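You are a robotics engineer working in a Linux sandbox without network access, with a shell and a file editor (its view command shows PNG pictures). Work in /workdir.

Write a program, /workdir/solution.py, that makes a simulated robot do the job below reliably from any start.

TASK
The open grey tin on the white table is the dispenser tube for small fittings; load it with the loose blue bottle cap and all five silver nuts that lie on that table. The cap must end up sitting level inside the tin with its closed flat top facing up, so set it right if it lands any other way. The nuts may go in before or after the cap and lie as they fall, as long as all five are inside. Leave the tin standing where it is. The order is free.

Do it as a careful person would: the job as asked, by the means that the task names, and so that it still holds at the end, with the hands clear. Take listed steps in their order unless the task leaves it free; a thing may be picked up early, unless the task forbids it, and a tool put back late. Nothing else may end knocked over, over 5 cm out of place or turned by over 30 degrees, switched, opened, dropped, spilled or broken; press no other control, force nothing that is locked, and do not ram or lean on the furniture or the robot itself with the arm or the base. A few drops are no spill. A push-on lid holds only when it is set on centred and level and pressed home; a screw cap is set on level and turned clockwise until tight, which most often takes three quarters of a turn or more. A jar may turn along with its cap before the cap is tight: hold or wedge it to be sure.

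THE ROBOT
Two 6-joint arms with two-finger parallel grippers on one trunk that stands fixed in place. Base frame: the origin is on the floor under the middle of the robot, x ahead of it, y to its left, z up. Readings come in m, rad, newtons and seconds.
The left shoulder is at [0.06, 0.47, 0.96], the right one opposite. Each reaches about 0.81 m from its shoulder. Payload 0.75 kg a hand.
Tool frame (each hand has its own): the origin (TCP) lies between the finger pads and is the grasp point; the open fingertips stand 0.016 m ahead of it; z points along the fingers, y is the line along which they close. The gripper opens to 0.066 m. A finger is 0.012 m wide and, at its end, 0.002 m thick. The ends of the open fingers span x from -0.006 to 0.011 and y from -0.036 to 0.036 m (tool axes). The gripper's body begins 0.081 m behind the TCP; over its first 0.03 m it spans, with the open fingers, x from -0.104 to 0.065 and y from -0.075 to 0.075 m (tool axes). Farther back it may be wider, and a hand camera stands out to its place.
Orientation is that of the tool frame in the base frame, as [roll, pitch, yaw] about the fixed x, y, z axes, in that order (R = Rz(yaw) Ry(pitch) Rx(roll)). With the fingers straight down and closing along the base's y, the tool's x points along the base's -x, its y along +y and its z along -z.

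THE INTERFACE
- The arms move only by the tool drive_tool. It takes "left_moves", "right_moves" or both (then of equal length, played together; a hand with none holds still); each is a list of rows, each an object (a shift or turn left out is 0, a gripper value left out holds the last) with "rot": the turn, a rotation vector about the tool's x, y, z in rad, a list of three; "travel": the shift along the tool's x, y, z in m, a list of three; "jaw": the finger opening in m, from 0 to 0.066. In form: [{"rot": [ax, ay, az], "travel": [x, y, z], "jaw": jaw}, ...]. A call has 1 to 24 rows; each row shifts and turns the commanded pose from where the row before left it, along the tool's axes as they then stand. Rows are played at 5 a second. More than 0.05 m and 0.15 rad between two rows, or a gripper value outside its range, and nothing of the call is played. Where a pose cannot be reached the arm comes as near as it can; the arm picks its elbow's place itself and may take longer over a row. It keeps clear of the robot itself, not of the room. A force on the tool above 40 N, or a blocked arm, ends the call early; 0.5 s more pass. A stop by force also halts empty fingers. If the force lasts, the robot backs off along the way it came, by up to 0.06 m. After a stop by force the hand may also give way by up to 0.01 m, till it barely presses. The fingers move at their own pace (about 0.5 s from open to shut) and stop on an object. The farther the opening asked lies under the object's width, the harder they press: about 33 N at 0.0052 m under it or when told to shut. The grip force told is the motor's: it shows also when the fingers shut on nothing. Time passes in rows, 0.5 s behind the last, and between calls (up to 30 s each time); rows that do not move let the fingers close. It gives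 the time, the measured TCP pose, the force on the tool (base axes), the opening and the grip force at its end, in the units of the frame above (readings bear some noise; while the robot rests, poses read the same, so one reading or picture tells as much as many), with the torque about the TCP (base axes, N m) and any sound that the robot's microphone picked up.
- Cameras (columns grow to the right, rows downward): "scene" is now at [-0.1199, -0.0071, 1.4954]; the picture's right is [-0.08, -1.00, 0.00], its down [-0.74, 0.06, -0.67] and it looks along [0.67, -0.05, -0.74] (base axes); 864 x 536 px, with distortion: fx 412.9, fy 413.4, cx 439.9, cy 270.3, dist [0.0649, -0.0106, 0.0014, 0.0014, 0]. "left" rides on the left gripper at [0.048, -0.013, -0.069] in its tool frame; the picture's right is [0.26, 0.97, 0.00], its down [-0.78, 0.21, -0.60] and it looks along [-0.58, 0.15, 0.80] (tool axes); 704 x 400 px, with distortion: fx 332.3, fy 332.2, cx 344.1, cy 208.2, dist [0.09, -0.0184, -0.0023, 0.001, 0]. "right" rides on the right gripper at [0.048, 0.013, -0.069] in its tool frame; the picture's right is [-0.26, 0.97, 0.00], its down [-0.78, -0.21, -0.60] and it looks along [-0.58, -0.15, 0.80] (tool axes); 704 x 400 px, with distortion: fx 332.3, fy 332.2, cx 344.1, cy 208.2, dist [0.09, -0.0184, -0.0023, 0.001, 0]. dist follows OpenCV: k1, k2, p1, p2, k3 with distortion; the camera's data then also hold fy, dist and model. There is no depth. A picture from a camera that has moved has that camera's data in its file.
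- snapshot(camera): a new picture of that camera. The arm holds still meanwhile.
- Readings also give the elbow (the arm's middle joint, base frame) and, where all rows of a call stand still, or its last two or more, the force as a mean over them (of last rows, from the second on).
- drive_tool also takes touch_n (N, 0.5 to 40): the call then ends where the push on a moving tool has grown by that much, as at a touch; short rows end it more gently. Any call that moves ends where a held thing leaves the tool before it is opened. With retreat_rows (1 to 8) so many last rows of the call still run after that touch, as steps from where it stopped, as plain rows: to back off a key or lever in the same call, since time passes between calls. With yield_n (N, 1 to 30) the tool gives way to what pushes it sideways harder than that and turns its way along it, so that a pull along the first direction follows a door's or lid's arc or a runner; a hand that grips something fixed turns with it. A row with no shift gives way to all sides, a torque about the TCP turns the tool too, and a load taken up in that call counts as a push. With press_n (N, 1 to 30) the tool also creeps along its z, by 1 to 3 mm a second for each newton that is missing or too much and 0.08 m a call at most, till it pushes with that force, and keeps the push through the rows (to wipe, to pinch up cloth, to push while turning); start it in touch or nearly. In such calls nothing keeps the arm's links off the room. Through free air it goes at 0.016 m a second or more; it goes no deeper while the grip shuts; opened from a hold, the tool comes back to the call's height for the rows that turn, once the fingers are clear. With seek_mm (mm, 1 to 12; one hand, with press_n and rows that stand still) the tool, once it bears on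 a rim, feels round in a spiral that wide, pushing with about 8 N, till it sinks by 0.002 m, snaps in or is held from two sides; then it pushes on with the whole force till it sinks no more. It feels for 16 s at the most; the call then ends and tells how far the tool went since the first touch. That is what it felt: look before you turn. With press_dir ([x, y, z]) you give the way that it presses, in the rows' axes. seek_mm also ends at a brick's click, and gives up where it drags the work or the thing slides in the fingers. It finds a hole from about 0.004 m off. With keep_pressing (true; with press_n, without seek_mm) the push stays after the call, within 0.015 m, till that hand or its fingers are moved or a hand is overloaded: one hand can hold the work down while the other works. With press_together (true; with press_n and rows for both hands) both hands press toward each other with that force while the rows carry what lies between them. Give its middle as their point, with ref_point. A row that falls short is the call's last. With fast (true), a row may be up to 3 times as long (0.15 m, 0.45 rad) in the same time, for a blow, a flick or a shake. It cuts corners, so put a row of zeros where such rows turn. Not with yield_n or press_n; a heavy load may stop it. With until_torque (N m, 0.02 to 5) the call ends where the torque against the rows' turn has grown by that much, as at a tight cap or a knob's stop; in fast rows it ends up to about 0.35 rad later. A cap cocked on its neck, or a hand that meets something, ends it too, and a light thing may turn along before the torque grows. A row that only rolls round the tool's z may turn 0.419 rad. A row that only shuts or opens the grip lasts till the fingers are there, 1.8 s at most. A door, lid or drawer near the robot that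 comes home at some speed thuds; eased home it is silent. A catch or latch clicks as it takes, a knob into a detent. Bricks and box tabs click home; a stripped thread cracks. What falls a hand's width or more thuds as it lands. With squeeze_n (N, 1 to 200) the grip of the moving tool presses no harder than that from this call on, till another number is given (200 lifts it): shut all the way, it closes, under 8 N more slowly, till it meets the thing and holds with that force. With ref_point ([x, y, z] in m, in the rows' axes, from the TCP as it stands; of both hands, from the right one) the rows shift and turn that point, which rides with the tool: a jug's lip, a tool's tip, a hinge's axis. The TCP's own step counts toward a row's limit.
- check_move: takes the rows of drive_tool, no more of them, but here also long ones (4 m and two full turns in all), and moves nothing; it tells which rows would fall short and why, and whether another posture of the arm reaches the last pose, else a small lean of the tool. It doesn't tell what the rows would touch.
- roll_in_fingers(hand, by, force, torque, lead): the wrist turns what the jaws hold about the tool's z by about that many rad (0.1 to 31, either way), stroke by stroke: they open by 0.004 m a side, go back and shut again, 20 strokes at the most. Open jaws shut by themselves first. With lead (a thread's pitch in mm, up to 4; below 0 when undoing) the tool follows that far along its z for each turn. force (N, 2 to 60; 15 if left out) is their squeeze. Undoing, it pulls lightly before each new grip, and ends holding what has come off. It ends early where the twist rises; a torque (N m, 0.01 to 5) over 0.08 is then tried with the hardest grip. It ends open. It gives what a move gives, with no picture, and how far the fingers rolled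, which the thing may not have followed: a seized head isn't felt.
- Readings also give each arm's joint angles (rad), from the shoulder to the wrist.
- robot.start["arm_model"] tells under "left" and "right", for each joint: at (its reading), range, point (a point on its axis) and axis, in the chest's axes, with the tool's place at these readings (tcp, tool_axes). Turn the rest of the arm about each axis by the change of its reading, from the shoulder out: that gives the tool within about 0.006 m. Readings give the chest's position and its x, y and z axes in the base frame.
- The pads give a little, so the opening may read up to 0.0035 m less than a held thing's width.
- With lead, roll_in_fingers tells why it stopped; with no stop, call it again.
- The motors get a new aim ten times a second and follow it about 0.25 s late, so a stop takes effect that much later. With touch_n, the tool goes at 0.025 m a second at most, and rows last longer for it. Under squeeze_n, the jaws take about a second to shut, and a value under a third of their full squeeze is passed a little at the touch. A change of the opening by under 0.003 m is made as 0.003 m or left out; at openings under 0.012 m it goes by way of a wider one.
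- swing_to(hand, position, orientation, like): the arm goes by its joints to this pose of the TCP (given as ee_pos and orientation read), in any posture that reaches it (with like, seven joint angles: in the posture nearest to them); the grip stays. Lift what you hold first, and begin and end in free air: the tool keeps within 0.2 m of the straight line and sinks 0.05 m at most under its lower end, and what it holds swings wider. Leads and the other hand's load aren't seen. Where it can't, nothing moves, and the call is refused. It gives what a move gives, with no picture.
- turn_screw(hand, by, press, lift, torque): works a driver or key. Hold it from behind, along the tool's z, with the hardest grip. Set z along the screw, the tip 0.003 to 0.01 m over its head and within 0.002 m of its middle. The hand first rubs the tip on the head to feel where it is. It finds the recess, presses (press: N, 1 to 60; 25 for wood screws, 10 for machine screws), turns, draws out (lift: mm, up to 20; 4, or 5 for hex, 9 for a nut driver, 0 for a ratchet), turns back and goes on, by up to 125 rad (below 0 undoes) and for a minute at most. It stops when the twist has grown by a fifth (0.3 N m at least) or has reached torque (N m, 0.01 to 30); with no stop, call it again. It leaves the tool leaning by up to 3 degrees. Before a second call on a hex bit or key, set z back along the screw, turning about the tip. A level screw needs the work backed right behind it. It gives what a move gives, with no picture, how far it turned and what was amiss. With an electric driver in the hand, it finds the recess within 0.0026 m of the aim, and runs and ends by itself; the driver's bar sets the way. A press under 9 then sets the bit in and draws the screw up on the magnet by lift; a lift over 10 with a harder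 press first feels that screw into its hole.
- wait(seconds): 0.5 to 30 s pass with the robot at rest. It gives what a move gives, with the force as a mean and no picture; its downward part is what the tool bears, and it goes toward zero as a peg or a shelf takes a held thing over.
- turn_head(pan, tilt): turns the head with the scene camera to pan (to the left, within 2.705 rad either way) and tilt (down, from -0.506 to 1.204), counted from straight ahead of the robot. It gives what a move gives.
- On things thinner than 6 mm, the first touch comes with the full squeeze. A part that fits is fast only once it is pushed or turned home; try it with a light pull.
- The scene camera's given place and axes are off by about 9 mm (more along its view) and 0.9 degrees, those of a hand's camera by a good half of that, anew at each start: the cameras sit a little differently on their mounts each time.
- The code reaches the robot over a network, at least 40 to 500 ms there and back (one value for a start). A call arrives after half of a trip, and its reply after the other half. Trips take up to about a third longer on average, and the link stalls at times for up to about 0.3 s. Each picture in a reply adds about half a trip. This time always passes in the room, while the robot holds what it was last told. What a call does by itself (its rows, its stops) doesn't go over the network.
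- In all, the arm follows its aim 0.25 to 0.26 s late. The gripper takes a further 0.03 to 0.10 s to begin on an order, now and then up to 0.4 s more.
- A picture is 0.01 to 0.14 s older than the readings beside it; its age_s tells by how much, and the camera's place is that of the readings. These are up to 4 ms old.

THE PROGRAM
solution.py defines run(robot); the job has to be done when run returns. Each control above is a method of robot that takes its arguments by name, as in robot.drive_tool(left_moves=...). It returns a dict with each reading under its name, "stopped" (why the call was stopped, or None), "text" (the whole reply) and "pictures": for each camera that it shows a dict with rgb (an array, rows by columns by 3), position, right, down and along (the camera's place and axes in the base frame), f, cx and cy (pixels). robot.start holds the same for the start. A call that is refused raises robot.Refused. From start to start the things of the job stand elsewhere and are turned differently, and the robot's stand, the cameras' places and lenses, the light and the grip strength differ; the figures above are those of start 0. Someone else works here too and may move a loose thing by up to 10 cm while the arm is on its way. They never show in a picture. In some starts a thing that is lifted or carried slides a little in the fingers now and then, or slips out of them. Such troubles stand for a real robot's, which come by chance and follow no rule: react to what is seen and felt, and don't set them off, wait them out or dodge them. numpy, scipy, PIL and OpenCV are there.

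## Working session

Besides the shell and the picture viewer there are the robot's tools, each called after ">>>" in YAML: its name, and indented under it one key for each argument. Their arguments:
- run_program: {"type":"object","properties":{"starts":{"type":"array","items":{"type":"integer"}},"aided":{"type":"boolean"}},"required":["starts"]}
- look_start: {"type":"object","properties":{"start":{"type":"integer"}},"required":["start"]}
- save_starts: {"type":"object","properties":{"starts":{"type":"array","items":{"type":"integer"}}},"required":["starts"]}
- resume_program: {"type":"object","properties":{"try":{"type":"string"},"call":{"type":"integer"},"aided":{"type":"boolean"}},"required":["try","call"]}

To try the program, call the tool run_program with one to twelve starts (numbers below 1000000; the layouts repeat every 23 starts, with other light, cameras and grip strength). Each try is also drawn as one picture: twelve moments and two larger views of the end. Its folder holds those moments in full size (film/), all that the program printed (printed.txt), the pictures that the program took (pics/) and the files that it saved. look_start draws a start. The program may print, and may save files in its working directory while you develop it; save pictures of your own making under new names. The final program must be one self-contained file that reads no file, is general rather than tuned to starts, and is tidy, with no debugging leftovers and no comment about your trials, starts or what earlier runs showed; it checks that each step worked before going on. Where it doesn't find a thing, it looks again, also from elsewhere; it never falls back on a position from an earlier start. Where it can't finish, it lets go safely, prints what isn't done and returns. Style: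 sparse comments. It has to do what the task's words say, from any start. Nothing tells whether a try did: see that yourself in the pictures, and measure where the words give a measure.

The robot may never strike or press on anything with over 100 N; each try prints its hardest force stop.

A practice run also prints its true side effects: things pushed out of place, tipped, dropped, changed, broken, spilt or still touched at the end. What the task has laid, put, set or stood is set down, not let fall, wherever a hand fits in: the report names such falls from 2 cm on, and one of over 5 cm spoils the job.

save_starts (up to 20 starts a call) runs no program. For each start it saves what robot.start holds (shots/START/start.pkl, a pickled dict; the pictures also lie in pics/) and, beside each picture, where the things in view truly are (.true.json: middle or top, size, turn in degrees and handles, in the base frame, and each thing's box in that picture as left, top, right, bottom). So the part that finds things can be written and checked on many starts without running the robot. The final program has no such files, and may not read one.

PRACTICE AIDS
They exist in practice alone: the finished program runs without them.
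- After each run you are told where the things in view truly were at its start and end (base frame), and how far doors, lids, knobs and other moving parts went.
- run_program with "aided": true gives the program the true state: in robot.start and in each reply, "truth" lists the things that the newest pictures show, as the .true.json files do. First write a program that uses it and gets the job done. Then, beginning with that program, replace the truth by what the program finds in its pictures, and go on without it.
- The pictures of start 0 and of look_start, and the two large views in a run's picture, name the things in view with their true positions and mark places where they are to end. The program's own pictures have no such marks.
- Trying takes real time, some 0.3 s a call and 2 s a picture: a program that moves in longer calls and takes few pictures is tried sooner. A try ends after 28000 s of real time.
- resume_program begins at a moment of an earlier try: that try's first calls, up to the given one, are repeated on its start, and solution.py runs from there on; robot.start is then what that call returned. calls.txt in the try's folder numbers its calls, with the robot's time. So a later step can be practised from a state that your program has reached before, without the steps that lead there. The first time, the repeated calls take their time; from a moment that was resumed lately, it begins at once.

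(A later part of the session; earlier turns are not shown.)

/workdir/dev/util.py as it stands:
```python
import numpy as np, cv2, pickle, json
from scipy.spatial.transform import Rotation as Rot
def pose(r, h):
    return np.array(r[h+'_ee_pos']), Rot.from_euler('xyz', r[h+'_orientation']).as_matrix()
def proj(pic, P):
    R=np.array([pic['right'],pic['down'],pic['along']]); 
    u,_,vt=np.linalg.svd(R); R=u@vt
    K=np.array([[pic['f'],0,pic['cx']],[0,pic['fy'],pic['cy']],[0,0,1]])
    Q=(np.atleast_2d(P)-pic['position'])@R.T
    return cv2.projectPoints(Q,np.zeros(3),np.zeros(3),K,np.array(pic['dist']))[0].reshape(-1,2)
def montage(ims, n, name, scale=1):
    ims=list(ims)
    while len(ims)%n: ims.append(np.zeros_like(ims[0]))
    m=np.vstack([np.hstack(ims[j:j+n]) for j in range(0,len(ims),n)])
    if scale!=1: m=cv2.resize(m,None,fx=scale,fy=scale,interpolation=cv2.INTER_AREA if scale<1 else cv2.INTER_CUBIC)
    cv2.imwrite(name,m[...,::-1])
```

View /workdir/dev/z.png

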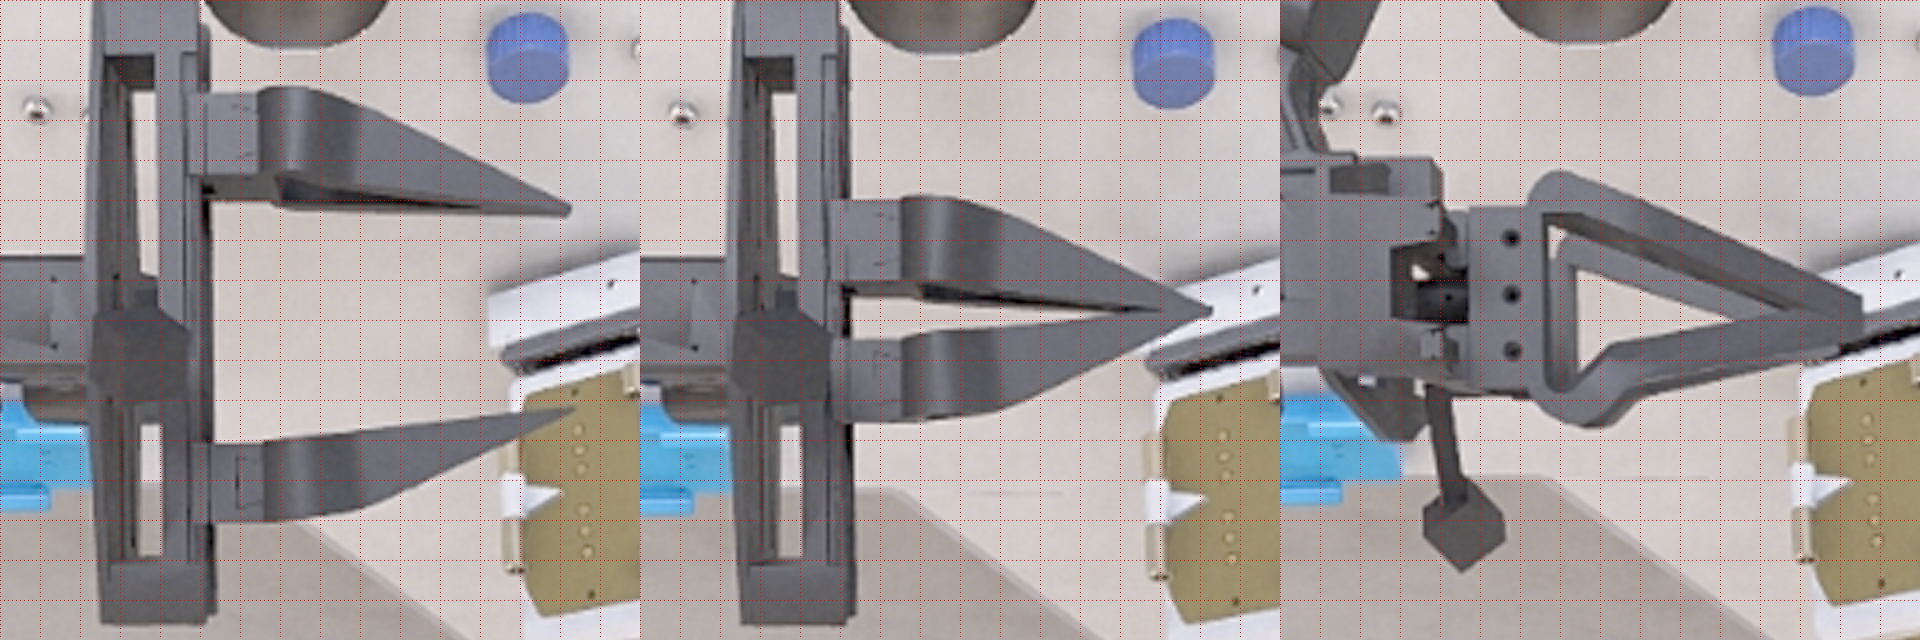

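View /workdir/dev/z2.png

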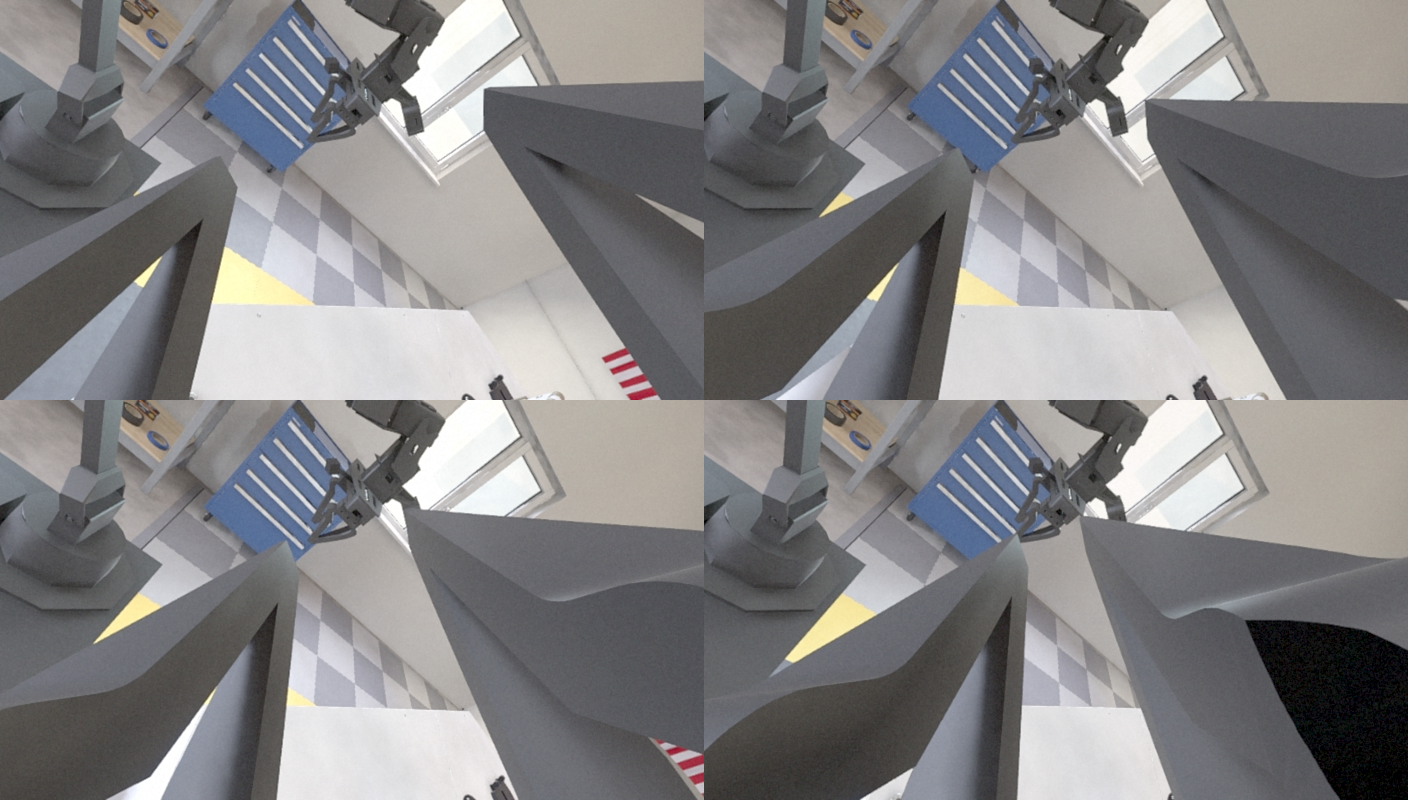

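```bash
cd /workdir; python3 -c "
import json,pickle, numpy as np
S={'L':np.array([.06,.47]),'R':np.array([.06,-.47])}
for i in range(23):
    T={}
    for c in ['scene','left','right']:
        for o in json.load(open(f'shots/{i}/pics/000_{c}.true.json'))['things']:
            if 'centre' in o: T[(o['name'],tuple(o['centre']))]=o
    f=lambda o:'%3d/%3d'%tuple(1000*np.linalg.norm(np.array(o['centre'][:2])-S[h]) for h in 'LR')
    tin=[o for o in T.values() if o['name']=='spares tin'][0]
    cap=[o for o in T.values() if o['name']=='cap'][0]
    nuts=[o for o in T.values() if o['name']=='nut']
    d=lambda a,b:int(1000*np.linalg.norm(np.array(a['centre'][:2])-b['centre'][:2]))
    print('%2d tin'%i,f(tin),'cap',f(cap),'nuts',' '.join(f(o) for o in nuts),'| cap-tin',d(cap,tin),'nut-tin',min(d(n,tin) for n in nuts),'nut-cap',min(d(n,cap) for n in nuts),'nut-nut',min(d(n,m) for n in nuts for m in nuts if m is not n), [o['centre'] for o in T.values() if 'plate' in o['name']])
"
```

```text
 0 tin 611/553 cap 604/731 nuts 432/703 828/605 669/428 564/787 850/580 | cap-tin 178 nut-tin 126 nut-cap 70 nut-nut 36 []
 1 tin 577/557 cap 526/690 nuts 441/636 782/595 784/437 400/721 830/403 | cap-tin 133 nut-tin 137 nut-cap 122 nut-nut 55 [[0.573, -0.431, 0.929]]
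 2 tin 533/648 cap 584/773 nuts 594/578 815/605 830/527 447/890 881/428 | cap-tin 139 nut-tin 82 nut-cap 188 nut-nut 81 []
 3 tin 557/582 cap 526/767 nuts 512/693 727/621 687/502 437/744 810/527 | cap-tin 185 nut-tin 112 nut-cap 77 nut-nut 83 []
 4 tin 651/468 cap 611/663 nuts 467/669 809/546 788/410 557/537 950/520 | cap-tin 194 nut-tin 98 nut-cap 146 nut-nut 137 []
 5 tin 574/633 cap 574/787 nuts 554/829 810/637 671/596 514/801 840/556 | cap-tin 153 nut-tin 99 nut-cap 48 nut-nut 47 [[0.673, -0.383, 0.929]]
 6 tin 620/602 cap 564/717 nuts 581/525 784/633 723/436 480/801 861/497 | cap-tin 122 nut-tin 102 nut-cap 116 nut-nut 147 []
 7 tin 654/465 cap 574/635 nuts 534/605 737/491 800/327 591/556 890/471 | cap-tin 172 nut-tin 96 nut-cap 59 nut-nut 64 []
 8 tin 628/584 cap 567/714 nuts 498/733 688/440 584/507 451/708 758/396 | cap-tin 136 nut-tin 107 nut-cap 69 nut-nut 59 [[0.623, -0.437, 0.929]]
 9 tin 548/550 cap 515/702 nuts 457/621 766/515 657/463 533/770 806/399 | cap-tin 153 nut-tin 96 nut-cap 71 nut-nut 119 []
10 tin 687/482 cap 574/635 nuts 573/543 675/395 763/374 524/524 800/333 | cap-tin 171 nut-tin 100 nut-cap 96 nut-nut 49 []
11 tin 511/663 cap 463/773 nuts 321/775 762/492 677/519 342/863 696/438 | cap-tin 113 nut-tin 196 nut-cap 145 nut-nut 80 [[0.573, -0.333, 0.929]]
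12 tin 604/555 cap 533/681 nuts 495/648 857/455 668/448 319/785 833/327 | cap-tin 132 nut-tin 110 nut-cap 59 nut-nut 130 []
13 tin 528/587 cap 467/767 nuts 414/830 731/550 598/468 413/701 661/504 | cap-tin 180 nut-tin 120 nut-cap 80 nut-nut 91 [[0.573, -0.34, 0.929]]
14 tin 562/642 cap 496/813 nuts 392/734 663/526 618/531 385/773 552/550 | cap-tin 178 nut-tin 101 nut-cap 123 nut-nut 38 [[0.623, -0.317, 0.929]]
15 tin 603/625 cap 527/766 nuts 523/573 794/617 603/514 381/798 773/450 | cap-tin 153 nut-tin 113 nut-cap 147 nut-nut 83 [[0.623, -0.373, 0.929]]
16 tin 654/658 cap 593/761 nuts 549/636 903/644 843/482 428/835 814/409 | cap-tin 120 nut-tin 110 nut-cap 136 nut-nut 78 []
17 tin 617/640 cap 578/781 nuts 564/578 826/547 738/485 479/904 703/538 | cap-tin 145 nut-tin 93 nut-cap 168 nut-nut 59 []
18 tin 429/653 cap 435/821 nuts 488/783 540/511 568/643 336/736 722/512 | cap-tin 175 nut-tin 102 nut-cap 64 nut-nut 153 [[0.573, -0.279, 0.929]]
19 tin 541/563 cap 486/741 nuts 363/729 758/497 684/461 427/728 704/515 | cap-tin 178 nut-tin 151 nut-cap 63 nut-nut 55 []
20 tin 654/587 cap 591/764 nuts 526/820 800/503 753/435 404/794 712/489 | cap-tin 184 nut-tin 106 nut-cap 88 nut-nut 62 [[0.673, -0.413, 0.929]]
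21 tin 587/634 cap 499/808 nuts 475/680 805/555 628/467 507/869 723/412 | cap-tin 189 nut-tin 114 nut-cap 60 nut-nut 97 []
22 tin 576/565 cap 558/758 nuts 408/748 809/611 717/601 474/722 734/405 | cap-tin 194 nut-tin 153 nut-cap 94 nut-nut 67 []
```

```bash
cd /workdir; cat > dev/kin.py <<'EOF'
import numpy as np, pickle, time, os
from scipy.spatial.transform import Rotation as Rot
SH = {'left': np.array([.06, .47, .96]), 'right': np.array([.06, -.47, .96])}
def pose(r, h):
    return np.array(r[h+'_ee_pos']), Rot.from_euler('xyz', r[h+'_orientation']).as_matrix()
def rv(v): return Rot.from_rotvec(v).as_matrix()
def orient(yaw, tilt=0., taz=0.):
    return rv(tilt*np.array([np.sin(taz), -np.cos(taz), 0])) @ rv([0, 0, yaw]) @ np.diag([-1., 1, -1])
def azim(h, p): return np.arctan2(p[1]-SH[h][1], p[0]-SH[h][0])
def reach(h, p, R): return np.linalg.norm(p - 0.2*R[:, 2] - SH[h])
def rows(p0, R0, p1, R1, jaw=None, step=0.04):
    v = Rot.from_matrix(R0.T @ R1).as_rotvec()
    n = max(1, int(np.ceil(max(np.linalg.norm(p1-p0)/step, np.linalg.norm(v)/0.14))))
    out = []; R = R0
    for i in range(n):
        d = dict(rot=list(v/n), travel=list(R.T @ (p1-p0)/n))
        if jaw is not None: d['jaw'] = jaw
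        out.append(d); R = R @ rv(v/n)
    return out
class Bot:
    def __init__(s, robot):
        s.robot = robot; s.r = robot.start; s.log = []
    def go(s, h, p, R, jaw=None, n=2, **k):
        for i in range(n):
            p0, R0 = pose(s.r, h)
            rr = rows(p0, R0, np.array(p), R, jaw)
            s.r = s.robot.drive_tool(**{h+'_moves': rr}, **k)
            p1, R1 = pose(s.r, h)
            s.log.append(('move', h, rr, s.r))
            print(h, np.round(p,3), 'reach %.3f' % reach(h, np.array(p), R), 'err', np.round((p1-p)*1000, 1), np.round(np.degrees(Rot.from_matrix(R1 @ R.T).as_rotvec()), 2), s.r['stopped'], s.r[h+'_grip_width'], s.r[h+'_ft_force'], s.r[h+'_joint angles'])
    def snap(s, c):
        x = s.robot.snapshot(camera=c); s.log.append(('snap', c, s.r, x)); return x
    def save(s): pickle.dump(s.log, open('log.pkl', 'wb'))
def fit_tilt(h, p, yaw, lim=0.585, t0=0):
    az = azim(h, p)
    for t in np.radians(np.arange(t0, 60, 1.)):
        R = orient(yaw, t, az)
        if reach(h, p, R) < lim: return R
EOF
cat dev/kin.py > solution.py; cat >> solution.py <<'EOF'
def run(robot):
    b = Bot(robot)
    b.log.append(('start', robot.start))
    T = robot.start['truth']
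    tin = np.array([t for t in T if t['name'] == 'spares tin'][0]['centre'])
    for h in ('left', 'right'):
        p = np.array([0.3, SH[h][1], 1.15]); b.go(h, p, orient(0), n=1)
    for h in ('left', 'right'):
        home = np.array([0.3, SH[h][1], 1.15])
        az = azim(h, tin); u = np.array([np.cos(az), np.sin(az), 0])
        for back, z, dyaw, t0 in [(0.25, 1.1, 0, 0), (0.14, 1.1, 0, 0), (0.14, 1.06, 0, 15), (0.1, 1.08, 0.7, 0), (0.05, 1.08, 1.5, 0), (0.0, 1.08, 2.2, 0), (0.0, 1.08, 2.7, 0), (0.0, 1.06, 2.7, 35), (0.05, 1.08, 1.0, 0), (0.1, 1.08, -0.7, 0), (0.05, 1.08, -1.5, 0), (0.14, 1.1, 0, 0)]:
            p = tin - back*u; p[2] = z
            b.go(h, p, fit_tilt(h, p, az+dyaw, t0=t0)); b.snap(h)
        b.go(h, home, orient(0), n=1)
    b.save()
EOF
```

```text
(no output)
```

>>> run_program:
  starts: [0,3,9]
  aided: true

```text
start 0: the program ran to its end; ended at 101 s after 76 calls; force stops 0; side effects: none; picture: runs/005_start0/film.png
truly, at the start (base frame, m): cap middle [0.53, 0.09, 0.933], turned -90.0 degrees; nut middle [0.366, 0.164, 0.924], turned 54.0 degrees; spares tin middle [0.404, -0.036, 0.96], turned -149.0 degrees; nut middle [0.586, -0.17, 0.924], turned 18.0 degrees; nut middle [0.334, -0.141, 0.924], turned 179.0 degrees; nut middle [0.532, 0.16, 0.924], turned -70.0 degrees; nut middle [0.577, -0.205, 0.924], turned -99.0 degrees
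truly, at the end (base frame, m): cap middle [0.53, 0.09, 0.933], turned -90.0 degrees; nut middle [0.366, 0.164, 0.924], turned 54.0 degrees; spares tin middle [0.404, -0.036, 0.96], turned -149.0 degrees; nut middle [0.586, -0.17, 0.924], turned 18.0 degrees; nut middle [0.334, -0.141, 0.924], turned 179.0 degrees; nut middle [0.532, 0.16, 0.924], turned -70.0 degrees; nut middle [0.577, -0.205, 0.924], turned -99.0 degrees; square adapter plate middle [0.663, -0.447, 0.929], turned -92.0 degrees; front dock contact block middle [0.61, -0.74, 0.984], slid to -0.0 (shut 0.0, open 0.003)
truly, parts that move: front dock contact block slides from 0 (shut) to 3 (open) mm: -0 at the start, -0 to -0 on the way, -0 at the end; corner dock lock pin slides from 0 (shut) to 26 (open) mm: 0 at the start, 0 to 0 on the way, 0 at the end
] None 0.0661 [-5.5, -6.1, -3.6] [0.902, 0.548, 0.0, 0.705, -0.002, 1.822, -1.501]
right [ 0.404 -0.036  1.08 ] reach 0.582 err [ 0.8  2.1 -5.6] [-0.51  0.31  0.  ] None 0.0661 [8.5, 11.9, 9.1] [0.902, 0.548, 0.0, 0.754, -0.002, 1.536, -2.199]
right [ 0.404 -0.036  1.08 ] reach 0.582 err [ 0.9  1.4 -8. ] [-0.54  0.6   0.11] None 0.0661 [15.2, 19.6, 10.7] [0.901, 0.546, 0.0, 0.763, 0.002, 1.532, -2.201]
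right [ 0.404 -0.036  1.08 ] reach 0.582 err [ 1.3 -0.2 -5.5] [-0.47  0.3  -0.04] None 0.0661 [12.7, 16.9, 6.3] [0.899, 0.538, 0.0, 0.771, -0.002, 1.527, -2.702]
right [ 0.404 -0.036  1.08 ] reach 0.582 err [ 0.  -1.2  0.1] [ 0.1  -0.26  0.09] None 0.0661 [11.5, 13.5, 4.5] [0.899, 0.522, 0.0, 0.782, -0.002, 1.52, -2.704]
right [ 0.404 -0.036  1.06 ] reach 0.512 err [-0.5  0.6  2.7] [-0.19  0.06  0.3 ] None 0.0661 [12.7, 14.9, 5.4] [0.902, 0.279, 0.0, 1.309, 0.0, 0.944, -2.704]
right [ 0.404 -0.036  1.06 ] reach 0.512 err [-1.  -0.4  0.3] [ 0.17 -0.05 -0.1 ] None 0.0661 [13.4, 15.1, 5.0] [0.902, 0.272, 0.0, 1.328, -0.002, 0.927, -2.697]
right [ 0.373 -0.075  1.08 ] reach 0.585 err [-1.7 -2.7 14.2] [ 1.42 -1.25  0.26] None 0.0661 [-14.6, -18.7, -14.0] [0.901, 0.503, 0.0, 0.731, -0.002, 1.805, -1.007]
right [ 0.373 -0.075  1.08 ] reach 0.585 err [-0.3 -0.3  3.7] [ 0.49 -0.31 -0.19] None 0.0661 [-1.6, -2.6, 1.3] [0.901, 0.527, 0.0, 0.726, 0.0, 1.81, -0.998]
right [ 0.342 -0.114  1.08 ] reach 0.555 err [  2.1   4.2 -15.9] [-1.76  1.27  0.42] None 0.0661 [14.6, 20.0, 9.6] [0.904, 0.394, 0.0, 1.009, -0.002, 1.777, 0.695]
right [ 0.342 -0.114  1.08 ] reach 0.555 err [ 0.4 -0.3 -0.9] [0.07 0.13 0.  ] None 0.0661 [14.0, 17.3, 8.5] [0.899, 0.353, 0.0, 1.025, 0.002, 1.765, 0.698]
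right [ 0.373 -0.075  1.08 ] reach 0.585 err [-1.8 -5.7 15.3] [ 1.38 -1.23 -0.1 ] None 0.0661 [-13.6, -18.3, -12.4] [0.897, 0.492, 0.0, 0.749, 0.0, 1.799, 1.497]
right [ 0.373 -0.075  1.08 ] reach 0.585 err [1.4 0.1 0.3] [-0.24  0.16 -0.57] None 0.0661 [-14.7, -19.2, -12.5] [0.899, 0.545, 0.0, 0.707, -0.002, 1.824, 1.508]
right [ 0.317 -0.146  1.1  ] reach 0.536 err [  1.2   4.4 -10.4] [-0.88  0.82 -0.57] None 0.0661 [13.6, 15.3, 8.6] [0.904, 0.23, 0.0, 1.169, 0.002, 1.763, 0.014]
right [ 0.317 -0.146  1.1  ] reach 0.536 err [-0.1  1.1 -2.5] [-0.24  0.07  0.4 ] None 0.0661 [7.3, 9.9, 0.5] [0.904, 0.209, 0.0, 1.173, -0.002, 1.763, -0.003]
right [ 0.3  -0.47  1.15] reach 0.458 err [-0.4 -5.5 -1.2] [ 1.93 -0.28  0.61] None 0.0661 [5.0, 0.1, -1.6] [-0.052, -0.354, 0.0, 1.634, 0.035, 1.861, -0.054]

start 3: the program ran to its end; ended at 90 s after 76 calls; force stops 0; side effects: none; picture: runs/005_start3/film.png
truly, at the start (base frame, m): cap middle [0.49, 0.166, 0.933], turned -90.0 degrees; nut middle [0.431, 0.116, 0.924], turned -160.0 degrees; spares tin middle [0.382, 0.015, 0.96], turned -10.0 degrees; nut middle [0.541, -0.076, 0.924], turned 85.0 degrees; nut middle [0.417, -0.117, 0.924], turned 93.0 degrees; nut middle [0.398, 0.193, 0.924], turned -113.0 degrees; nut middle [0.514, -0.202, 0.924], turned -134.0 degrees
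truly, at the end (base frame, m): cap middle [0.49, 0.166, 0.933], turned -90.0 degrees; nut middle [0.431, 0.116, 0.924], turned -160.0 degrees; spares tin middle [0.382, 0.015, 0.96], turned -10.0 degrees; nut middle [0.541, -0.076, 0.924], turned 85.0 degrees; nut middle [0.417, -0.117, 0.924], turned 93.0 degrees; nut middle [0.398, 0.193, 0.924], turned -113.0 degrees; nut middle [0.514, -0.202, 0.924], turned -134.0 degrees; square adapter plate middle [0.623, -0.371, 0.929], turned -92.0 degrees; front dock contact block middle [0.61, -0.74, 0.984], slid to -0.0 (shut 0.0, open 0.003)
truly, parts that move: front dock contact block slides from 0 (shut) to 3 (open) mm: -0 at the start, -0 to -0 on the way, -0 at the end; corner dock lock pin slides from 0 (shut) to 26 (open) mm: 0 at the start, 0 to 0 on the way, 0 at the end
5] [ 0.01 -0.06  0.36] None 0.0659 [-14.9, -20.7, -12.5] [0.986, 0.532, 0.0, 0.749, 0.0, 1.649, -1.504]
right [0.382 0.015 1.08 ] reach 0.582 err [-0.6 -0.4  2.7] [-0.05  0.02 -0.25] None 0.0659 [-2.2, -3.1, 1.8] [0.986, 0.552, 0.0, 0.752, -0.002, 1.401, -2.196]
right [0.382 0.015 1.08 ] reach 0.582 err [0.6 0.5 0.7] [ 0.11 -0.21  0.43] None 0.0659 [-9.9, -12.5, -6.9] [0.984, 0.552, 0.0, 0.757, 0.002, 1.391, -2.21]
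right [0.382 0.015 1.08 ] reach 0.582 err [ 1.1  1.  -2.6] [ 0.01  0.4  -0.2 ] None 0.0659 [4.6, 8.3, 7.9] [0.983, 0.559, 0.0, 0.757, 0.005, 1.391, -2.7]
right [0.382 0.015 1.08 ] reach 0.582 err [ 1.7 -0.3 -6.3] [-0.56  0.35 -0.13] None 0.0659 [4.4, 4.7, 4.4] [0.983, 0.559, 0.0, 0.766, 0.0, 1.391, -2.702]
right [0.382 0.015 1.06 ] reach 0.537 err [  2.    0.8 -11.8] [-1.    0.54  0.11] None 0.0659 [13.2, 19.9, 5.5] [0.983, 0.403, 0.0, 1.164, 0.0, 0.983, -2.705]
right [0.382 0.015 1.06 ] reach 0.537 err [ 0.3  0.  -2.7] [-0.27 -0.13  0.09] None 0.0659 [4.3, 3.5, -4.8] [0.984, 0.386, 0.0, 1.164, -0.002, 0.983, -2.704]
right [ 0.354 -0.027  1.08 ] reach 0.583 err [-5.2 -3.3 19.7] [ 1.88 -1.3   0.38] None 0.0659 [-14.1, -19.8, -13.7] [0.99, 0.487, 0.0, 0.759, -0.002, 1.648, -1.002]
right [ 0.354 -0.027  1.08 ] reach 0.583 err [-1.4  0.6 -0.2] [-0.13  0.21  0.08] None 0.0659 [-13.0, -21.1, -13.7] [0.988, 0.534, 0.0, 0.74, 0.002, 1.662, -0.998]
right [ 0.327 -0.068  1.08 ] reach 0.579 err [  4.3   5.5 -15.4] [-0.92  0.57 -0.  ] None 0.0659 [14.1, 22.0, 8.7] [0.983, 0.529, 0.0, 0.787, 0.0, 1.845, 0.698]
right [ 0.327 -0.068  1.08 ] reach 0.579 err [ 0.  -1.3  0.1] [-0.05  0.1  -0.41] None 0.0659 [13.5, 21.9, 9.8] [0.983, 0.487, 0.0, 0.803, 0.002, 1.854, 0.705]
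right [ 0.354 -0.027  1.08 ] reach 0.583 err [-2.3 -7.1 14.6] [ 0.81 -0.28  0.03] None 0.0659 [-12.1, -20.3, -11.0] [0.979, 0.499, 0.0, 0.75, 0.005, 1.669, 1.494]
right [ 0.354 -0.027  1.08 ] reach 0.583 err [1.1 1.2 1.7] [ 0.29 -0.38 -0.09] None 0.0659 [-12.5, -20.9, -13.3] [0.986, 0.532, 0.0, 0.74, -0.002, 1.653, 1.499]
right [ 0.305 -0.102  1.1  ] reach 0.558 err [  4.9   5.1 -11.4] [-0.86  0.47 -0.52] None 0.0659 [12.6, 18.0, 8.2] [0.983, 0.356, 0.0, 0.986, -0.002, 1.817, 0.007]
right [ 0.305 -0.102  1.1  ] reach 0.558 err [ 0.2 -0.9 -0.1] [-0.21 -0.11  0.17] None 0.0659 [13.0, 17.5, 9.3] [0.984, 0.321, 0.0, 1.002, -0.003, 1.822, -0.005]
right [ 0.3  -0.47  1.15] reach 0.458 err [-2.3 -3.9 -3.2] [1.81 0.29 0.49] None 0.0659 [4.0, 0.6, -5.1] [-0.042, -0.356, 0.0, 1.641, 0.031, 1.864, -0.042]

start 9: the program ran to its end; ended at 80 s after 76 calls; force stops 0; side effects: none; picture: runs/005_start9/film.png
truly, at the start (base frame, m): cap middle [0.44, 0.121, 0.933], turned -90.0 degrees; tin top [0.345, 0.001, 0.924], turned -132.0 degrees; nut middle [0.32, 0.094, 0.924], turned -152.0 degrees; spares tin middle [0.345, 0.001, 0.96], turned -132.0 degrees; nut middle [0.48, -0.171, 0.924], turned -3.0 degrees; nut middle [0.359, -0.116, 0.924], turned -113.0 degrees; nut middle [0.497, 0.164, 0.924], turned -117.0 degrees; nut middle [0.401, -0.261, 0.924], turned 77.0 degrees
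truly, at the end (base frame, m): cap middle [0.44, 0.121, 0.933], turned -90.0 degrees; nut middle [0.32, 0.094, 0.924], turned -152.0 degrees; spares tin middle [0.345, 0.001, 0.96], turned -132.0 degrees; nut middle [0.48, -0.171, 0.924], turned -3.0 degrees; nut middle [0.359, -0.116, 0.924], turned -113.0 degrees; nut middle [0.497, 0.164, 0.924], turned -117.0 degrees; nut middle [0.401, -0.261, 0.924], turned 77.0 degrees; square adapter plate middle [0.573, -0.417, 0.929], turned -92.0 degrees; front dock contact block middle [0.56, -0.79, 0.984], slid to -0.0 (shut 0.0, open 0.003)
truly, parts that move: front dock contact block slides from 0 (shut) to 3 (open) mm: -0 at the start, -0 to -0 on the way, -0 at the end; corner dock lock pin slides from 0 (shut) to 26 (open) mm: 0 at the start, 0 to 0 on the way, 0 at the end
 [-12.6, -20.3, -12.0] [1.03, 0.522, 0.0, 0.745, 0.0, 1.808, -1.503]
right [3.45e-01 1.00e-03 1.08e+00] reach 0.582 err [-1.1  0.2  0.8] [ 0.02 -0.06 -0.17] None 0.066 [-0.9, 1.9, 4.7] [1.03, 0.529, 0.0, 0.761, -0.003, 1.552, -2.194]
right [3.45e-01 1.00e-03 1.08e+00] reach 0.582 err [0.5 0.  0.1] [0.4  0.14 0.42] None 0.066 [0.5, 3.7, 6.4] [1.023, 0.531, 0.0, 0.764, 0.007, 1.546, -2.21]
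right [3.45e-01 1.00e-03 1.08e+00] reach 0.582 err [ 2.7  0.  -1.6] [-0.12  0.16 -0.61] None 0.066 [2.0, 1.5, 4.3] [1.023, 0.541, 0.0, 0.749, -0.002, 1.557, -2.693]
right [3.45e-01 1.00e-03 1.08e+00] reach 0.582 err [ 1.5 -0.2 -4.1] [-0.6  -0.01  0.17] None 0.066 [6.3, 10.8, 8.2] [1.026, 0.543, 0.0, 0.754, -0.005, 1.557, -2.705]
right [3.45e-01 1.00e-03 1.06e+00] reach 0.509 err [  0.9   3.1 -12.6] [-1.22  0.84  0.4 ] None 0.066 [11.5, 16.3, 4.0] [1.026, 0.295, 0.0, 1.33, 0.005, 0.934, -2.709]
right [3.45e-01 1.00e-03 1.06e+00] reach 0.509 err [-0.7 -0.2  0.7] [ 0.23  0.07 -0.1 ] None 0.066 [10.1, 14.3, 2.5] [1.028, 0.26, 0.0, 1.346, 0.0, 0.922, -2.697]
right [ 0.319 -0.042  1.08 ] reach 0.582 err [-3.6 -3.1 15.2] [ 1.39 -1.21  0.55] None 0.066 [-11.8, -19.6, -12.2] [1.031, 0.48, 0.0, 0.768, -0.005, 1.792, -1.007]
right [ 0.319 -0.042  1.08 ] reach 0.582 err [-1.   0.5  0.4] [ 0.14 -0.11 -0.3 ] None 0.066 [-13.0, -20.5, -11.5] [1.03, 0.513, 0.0, 0.761, -0.002, 1.796, -0.993]
right [ 0.293 -0.085  1.08 ] reach 0.553 err [  3.4   3.9 -14.8] [-1.29  1.01  0.29] None 0.066 [11.4, 20.3, 8.5] [1.023, 0.375, 0.0, 1.037, 0.003, 1.759, 0.691]
right [ 0.293 -0.085  1.08 ] reach 0.553 err [ 1.2 -0.7 -1.3] [-0.32  0.32 -0.63] None 0.066 [4.6, 5.8, -3.3] [1.023, 0.344, 0.0, 1.038, 0.003, 1.766, 0.705]
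right [ 0.319 -0.042  1.08 ] reach 0.582 err [-3.6 -7.1 16.7] [ 1.45 -0.94  0.29] None 0.066 [-10.3, -19.9, -10.4] [1.026, 0.464, 0.0, 0.787, 0.0, 1.789, 1.492]
right [ 0.319 -0.042  1.08 ] reach 0.582 err [ 0.5 -0.3  0.3] [ 0.09 -0.31 -0.29] None 0.066 [-10.3, -18.3, -8.6] [1.028, 0.513, 0.0, 0.763, -0.003, 1.792, 1.504]
right [ 0.273 -0.119  1.1  ] reach 0.533 err [  4.1   8.3 -10.8] [-1.02  0.86 -0.52] None 0.066 [10.0, 16.4, 5.3] [1.026, 0.237, 0.0, 1.161, 0.005, 1.766, 0.009]
right [ 0.273 -0.119  1.1  ] reach 0.533 err [-0.7 -1.   0.2] [-0.2   0.23 -0.  ] None 0.066 [10.1, 15.6, 8.3] [1.026, 0.192, 0.0, 1.189, 0.002, 1.766, 0.0]
right [ 0.3  -0.47  1.15] reach 0.458 err [ 0.8 -4.3 -3.5] [1.98 0.18 0.72] None 0.066 [-1.2, 1.1, -7.7] [-0.047, -0.347, 0.0, 1.635, 0.037, 1.859, -0.049]
```

```bash
cd /workdir/dev; cat >> util.py <<'EOF'
from scipy.optimize import least_squares
def camR(pic):
    R=np.array([pic['right'],pic['down'],pic['along']]).T
    u,_,vt=np.linalg.svd(R); return u@vt
def with_pose(pic,p,R):
    q=dict(pic); q.update(position=p,right=R[:,0],down=R[:,1],along=R[:,2]); return q
def model_pts(o):
    c=np.array(o['centre']); 
    if o['name']=='nut':
        a=np.radians(o['yaw'])+np.arange(6)*np.pi/3; r=0.00924; h=0.004
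    elif o['name']=='cap': a=np.arange(48)*np.pi/24; r=0.0235; h=0.013
    elif o['name']=='spares tin': a=np.arange(64)*np.pi/32; r=0.048; h=0.04
    else: return None
    ring=np.c_[r*np.cos(a),r*np.sin(a),0*a]
    return np.vstack([c+ring+[0,0,h],c+ring-[0,0,h]])
def true_cam(pic,truth):
    H,W=pic['rgb'].shape[:2]
    obs=[(model_pts(o),np.array(o['box'],float),o['name']) for o in truth if 'box' in o and 'centre' in o and o['name'] in('nut','cap','spares tin')]
    obs=[o for o in obs if o[1][0]>0 and o[1][1]>0 and o[1][2]<W-1 and o[1][3]<H-1]
    if len(obs)<3: return None
    R0=camR(pic)
    def f(x):
        q=with_pose(pic,pic['position']+x[:3],Rot.from_rotvec(x[3:]).as_matrix()@R0)
        e=[]
        for P,b,n in obs:
            uv=proj(q,P); d=np.r_[uv.min(0),uv.max(0)]-b
            e+=[(d[0]+d[2])/2,(d[1]+d[3])/2]
        return np.array(e)
    s=least_squares(f,np.zeros(6),x_scale=[.01]*3+[.03]*3)
    return s.x,len(obs),np.sqrt(np.mean(s.fun**2))
EOF
python3 -c "
from util import *
np.set_printoptions(precision=1,suppress=True,linewidth=200)
for st in (0,3,9):
    L=pickle.load(open(f'../runs/005_start{st}/log.pkl','rb'))
    print('start',st)
    for e in L:
        if e[0]!='snap': continue
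        _,h,r,s=e; pic=s['pictures'][h]
        t=true_cam(pic,s['truth'])
        if t is None: print(h,'-'); continue
        x,n,rms=t; p,R=pose(r,h)
        print(h[0],n,'%.2f'%rms,'dp',x[:3]*1000,'dr',np.degrees(x[3:]),'tool dp',R.T@x[:3]*1000,'dr',np.degrees(R.T@x[3:]),np.array(r[h+'_joint angles'])[[0,1,3,5,6]])
L=pickle.load(open(f'../runs/005_start0/log.pkl','rb'))
montage([e[3]['pictures'][e[1]]['rgb'] for e in L if e[0]=='snap'][12:24],3,'z.png',0.85)
"
```

```text
start 0
left -
left -
left -
left -
left -
left -
left -
left -
left -
left -
left -
left -
right -
right -
right -
right -
right -
right -
right -
right -
right -
right -
right -
right -
start 3
left -
left -
left -
left -
left -
left -
left -
left -
left -
left -
left -
left -
right -
right -
right -
right -
right -
right -
right -
right -
right -
right -
right -
right -
start 9
left -
left -
left -
left -
left -
left -
left -
left -
left -
left -
left -
left -
right -
right -
right -
right -
right -
right -
right -
right -
right -
right -
right -
right -
```

View /workdir/dev/z.png

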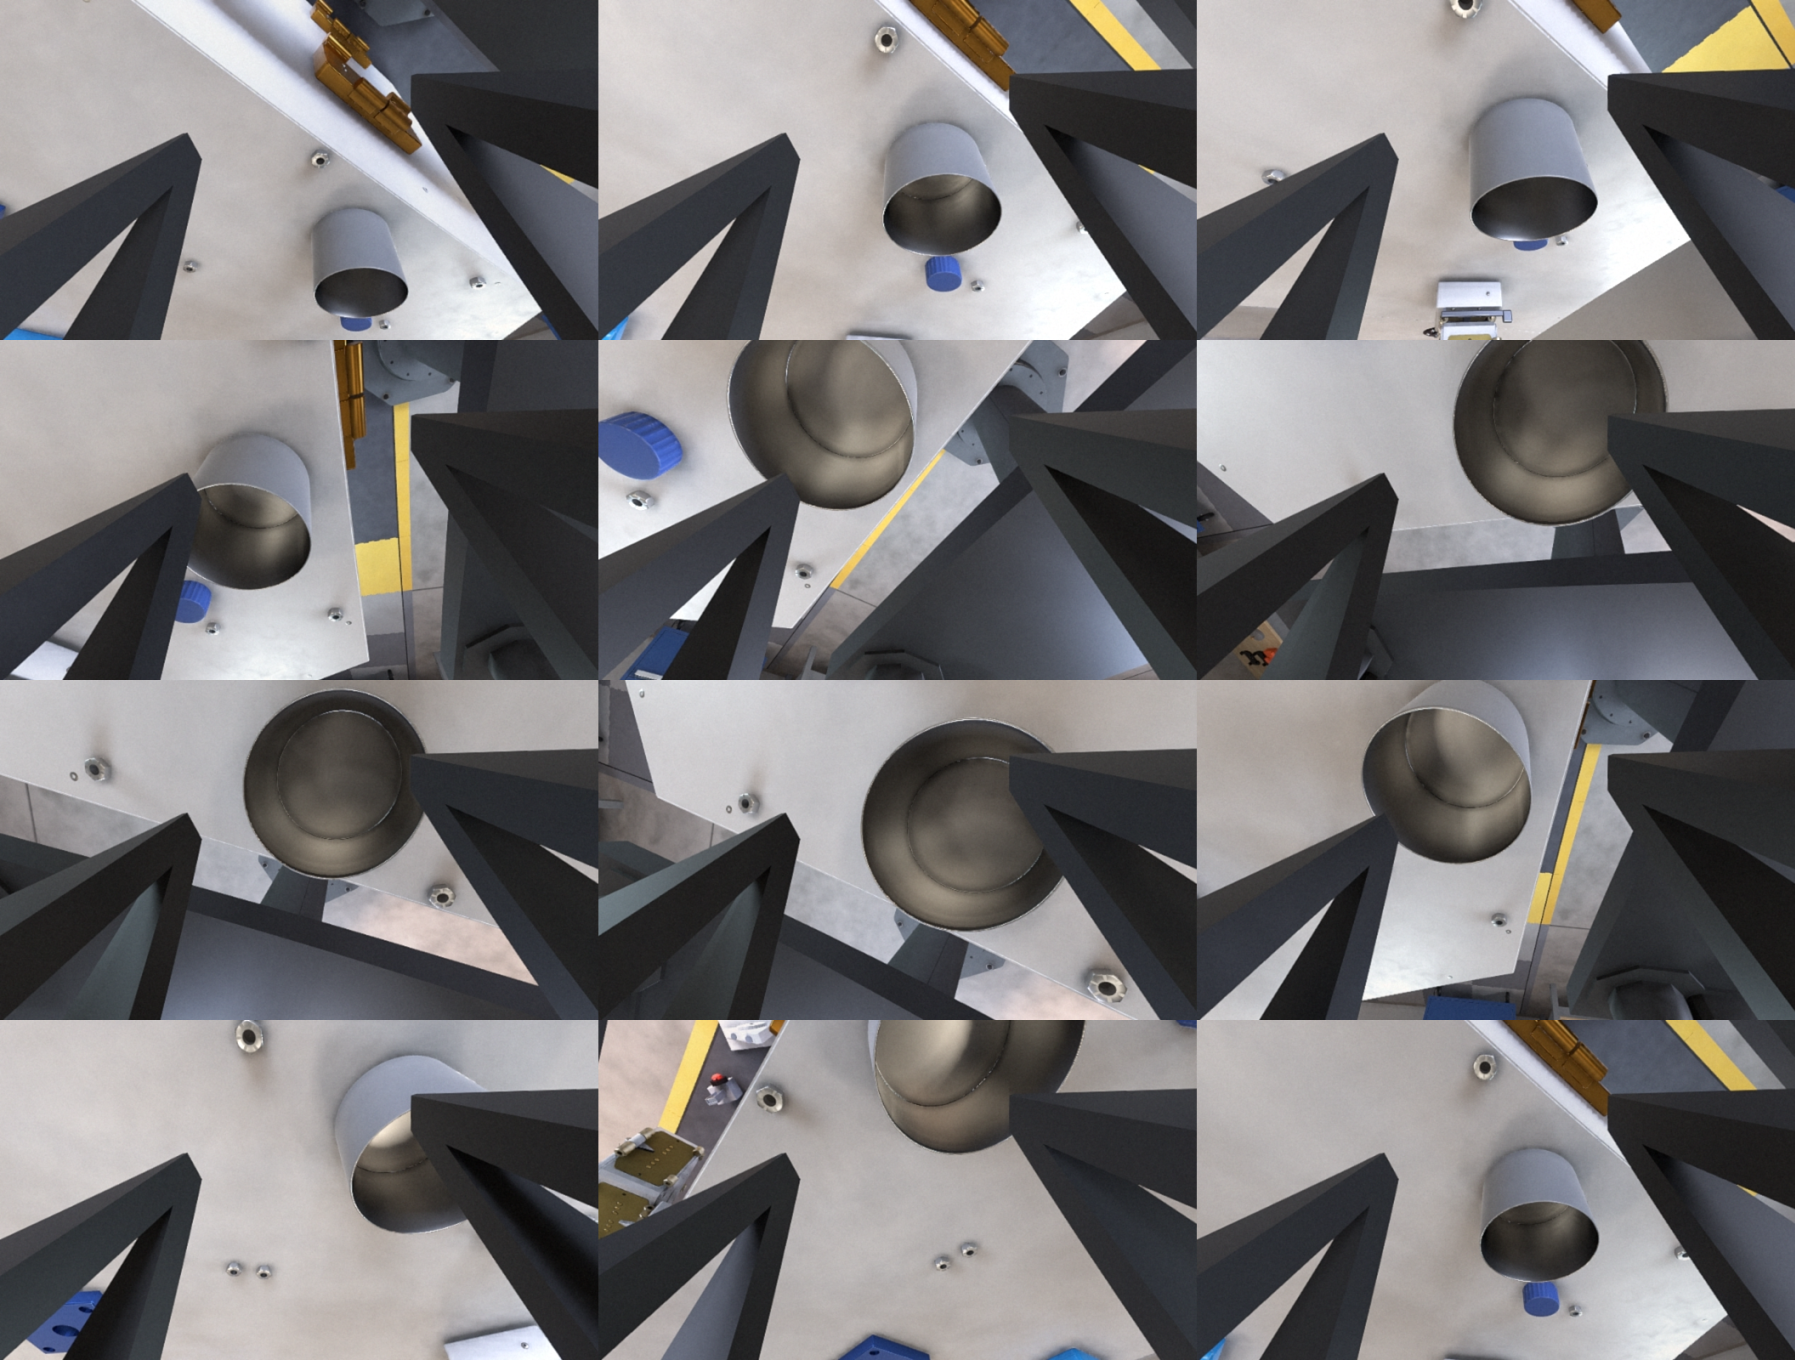

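```bash
cd /workdir/dev; ls ../runs/005_start0/pics | head -12; python3 -c "
from util import *
L=pickle.load(open(f'../runs/005_start0/log.pkl','rb'))
e=[e for e in L if e[0]=='snap'][13]
print(e[3]['truth'][:3], e[3]['text'], e[3]['taken']); print({k:v for k,v in e[3]['pictures']['right'].items() if k!='rgb'})
print(L[0][1]['truth'][:2])
ims=[]
for st in (0,3):
  L=pickle.load(open(f'../runs/005_start{st}/log.pkl','rb'))
  S=[e for e in L if e[0]=='snap']
  for k in (1,3,6,13,15,18):
    _,h,r,s=S[k]; pic=s['pictures'][h]; im=pic['rgb'].copy()
    for o in L[0][1]['truth']:
        if 'centre' in o and model_pts(o) is not None:
            P=model_pts(o)
            if ((P-pic['position'])@pic['along']).min()<0.02: continue
            for u in proj(pic,P):
                if abs(u).max()<2000: cv2.circle(im,tuple(int(a) for a in u),1,(255,0,0),-1)
    ims.append(im)
montage(ims,3,'z.png',0.7)
"
```

```text
000_left.json
000_left.png
000_right.json
000_right.png
000_scene.json
000_scene.png
006_left.json
006_left.png
009_left.json
009_left.png
013_left.json
013_left.png
[{'name': 'cap', 'centre': [0.53, 0.09, 0.933], 'size': [0.047, 0.047, 0.026], 'yaw': -90.0, 'tilt': 0, 'foot_top_z': [0.92, 0.946]}, {'name': 'nut', 'centre': [0.366, 0.164, 0.924], 'size': [0.019, 0.016, 0.008], 'yaw': 54.0, 'tilt': 0, 'foot_top_z': [0.92, 0.928]}, {'name': 'spares tin', 'centre': [0.404, -0.036, 0.96], 'size': [0.096, 0.096, 0.08], 'yaw': -149.0, 'tilt': 0, 'foot_top_z': [0.92, 1.0]}] taken 
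{'position': array([ 0.2809, -0.1732,  1.1697]), 'right': array([-0.601 ,  0.7992,  0.003 ]), 'down': array([0.6414, 0.48  , 0.5985]), 'along': array([ 0.4769,  0.3617, -0.8011]), 'f': 332.3, 'cx': 344.1, 'cy': 208.2, 'fy': 332.2, 'dist': array([ 0.09  , -0.0184, -0.0023,  0.001 ,  0.    ]), 'model': 'radial', 'age_s': 0.036}
[{'name': 'cap', 'centre': [0.53, 0.09, 0.933], 'size': [0.047, 0.047, 0.026], 'yaw': -90.0, 'tilt': 0, 'foot_top_z': [0.92, 0.946]}, {'name': 'nut', 'centre': [0.366, 0.164, 0.924], 'size': [0.019, 0.016, 0.008], 'yaw': 54.0, 'tilt': 0, 'foot_top_z': [0.92, 0.928]}]
```

View /workdir/dev/z.png

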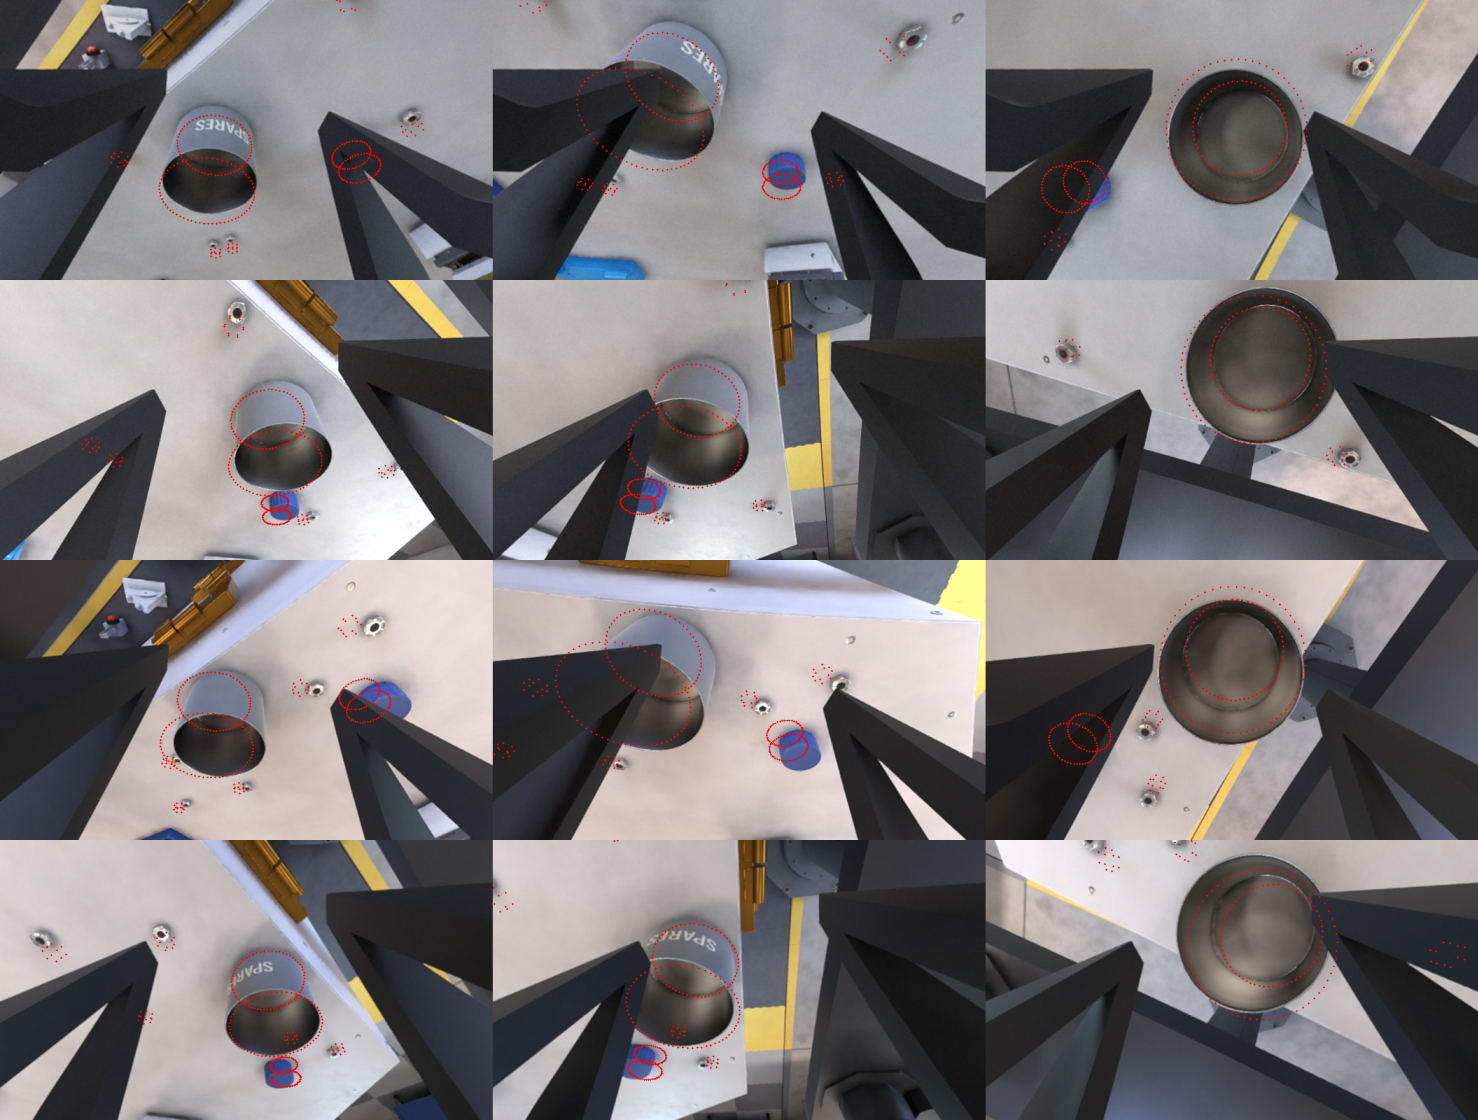

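```bash
cd /workdir/dev; python3 -c "
from util import *
L=pickle.load(open(f'../runs/005_start0/log.pkl','rb'))
S=[e[3]['pictures'][e[1]]['rgb'] for e in L if e[0]=='snap']
def crop(im,x,y,r=32): return cv2.resize(cv2.getRectSubPix(im,(2*r,2*r),(x,y)),(320,320),interpolation=cv2.INTER_CUBIC)
ims=[crop(S[13],338,47),crop(S[19],598,360),crop(S[18],520,255),crop(S[18],112,105),crop(S[21],293,20),
crop(S[19],440,45),crop(S[19],320,200),crop(S[13],400,205),crop(S[13],228,172),crop(S[13],490,108),
crop(S[3],600,55),crop(S[6],540,95),crop(S[1],305,350),crop(S[1],590,170),crop(S[1],470,175)]
montage(ims,5,'z.png')
"
```

```text
(no output)
```

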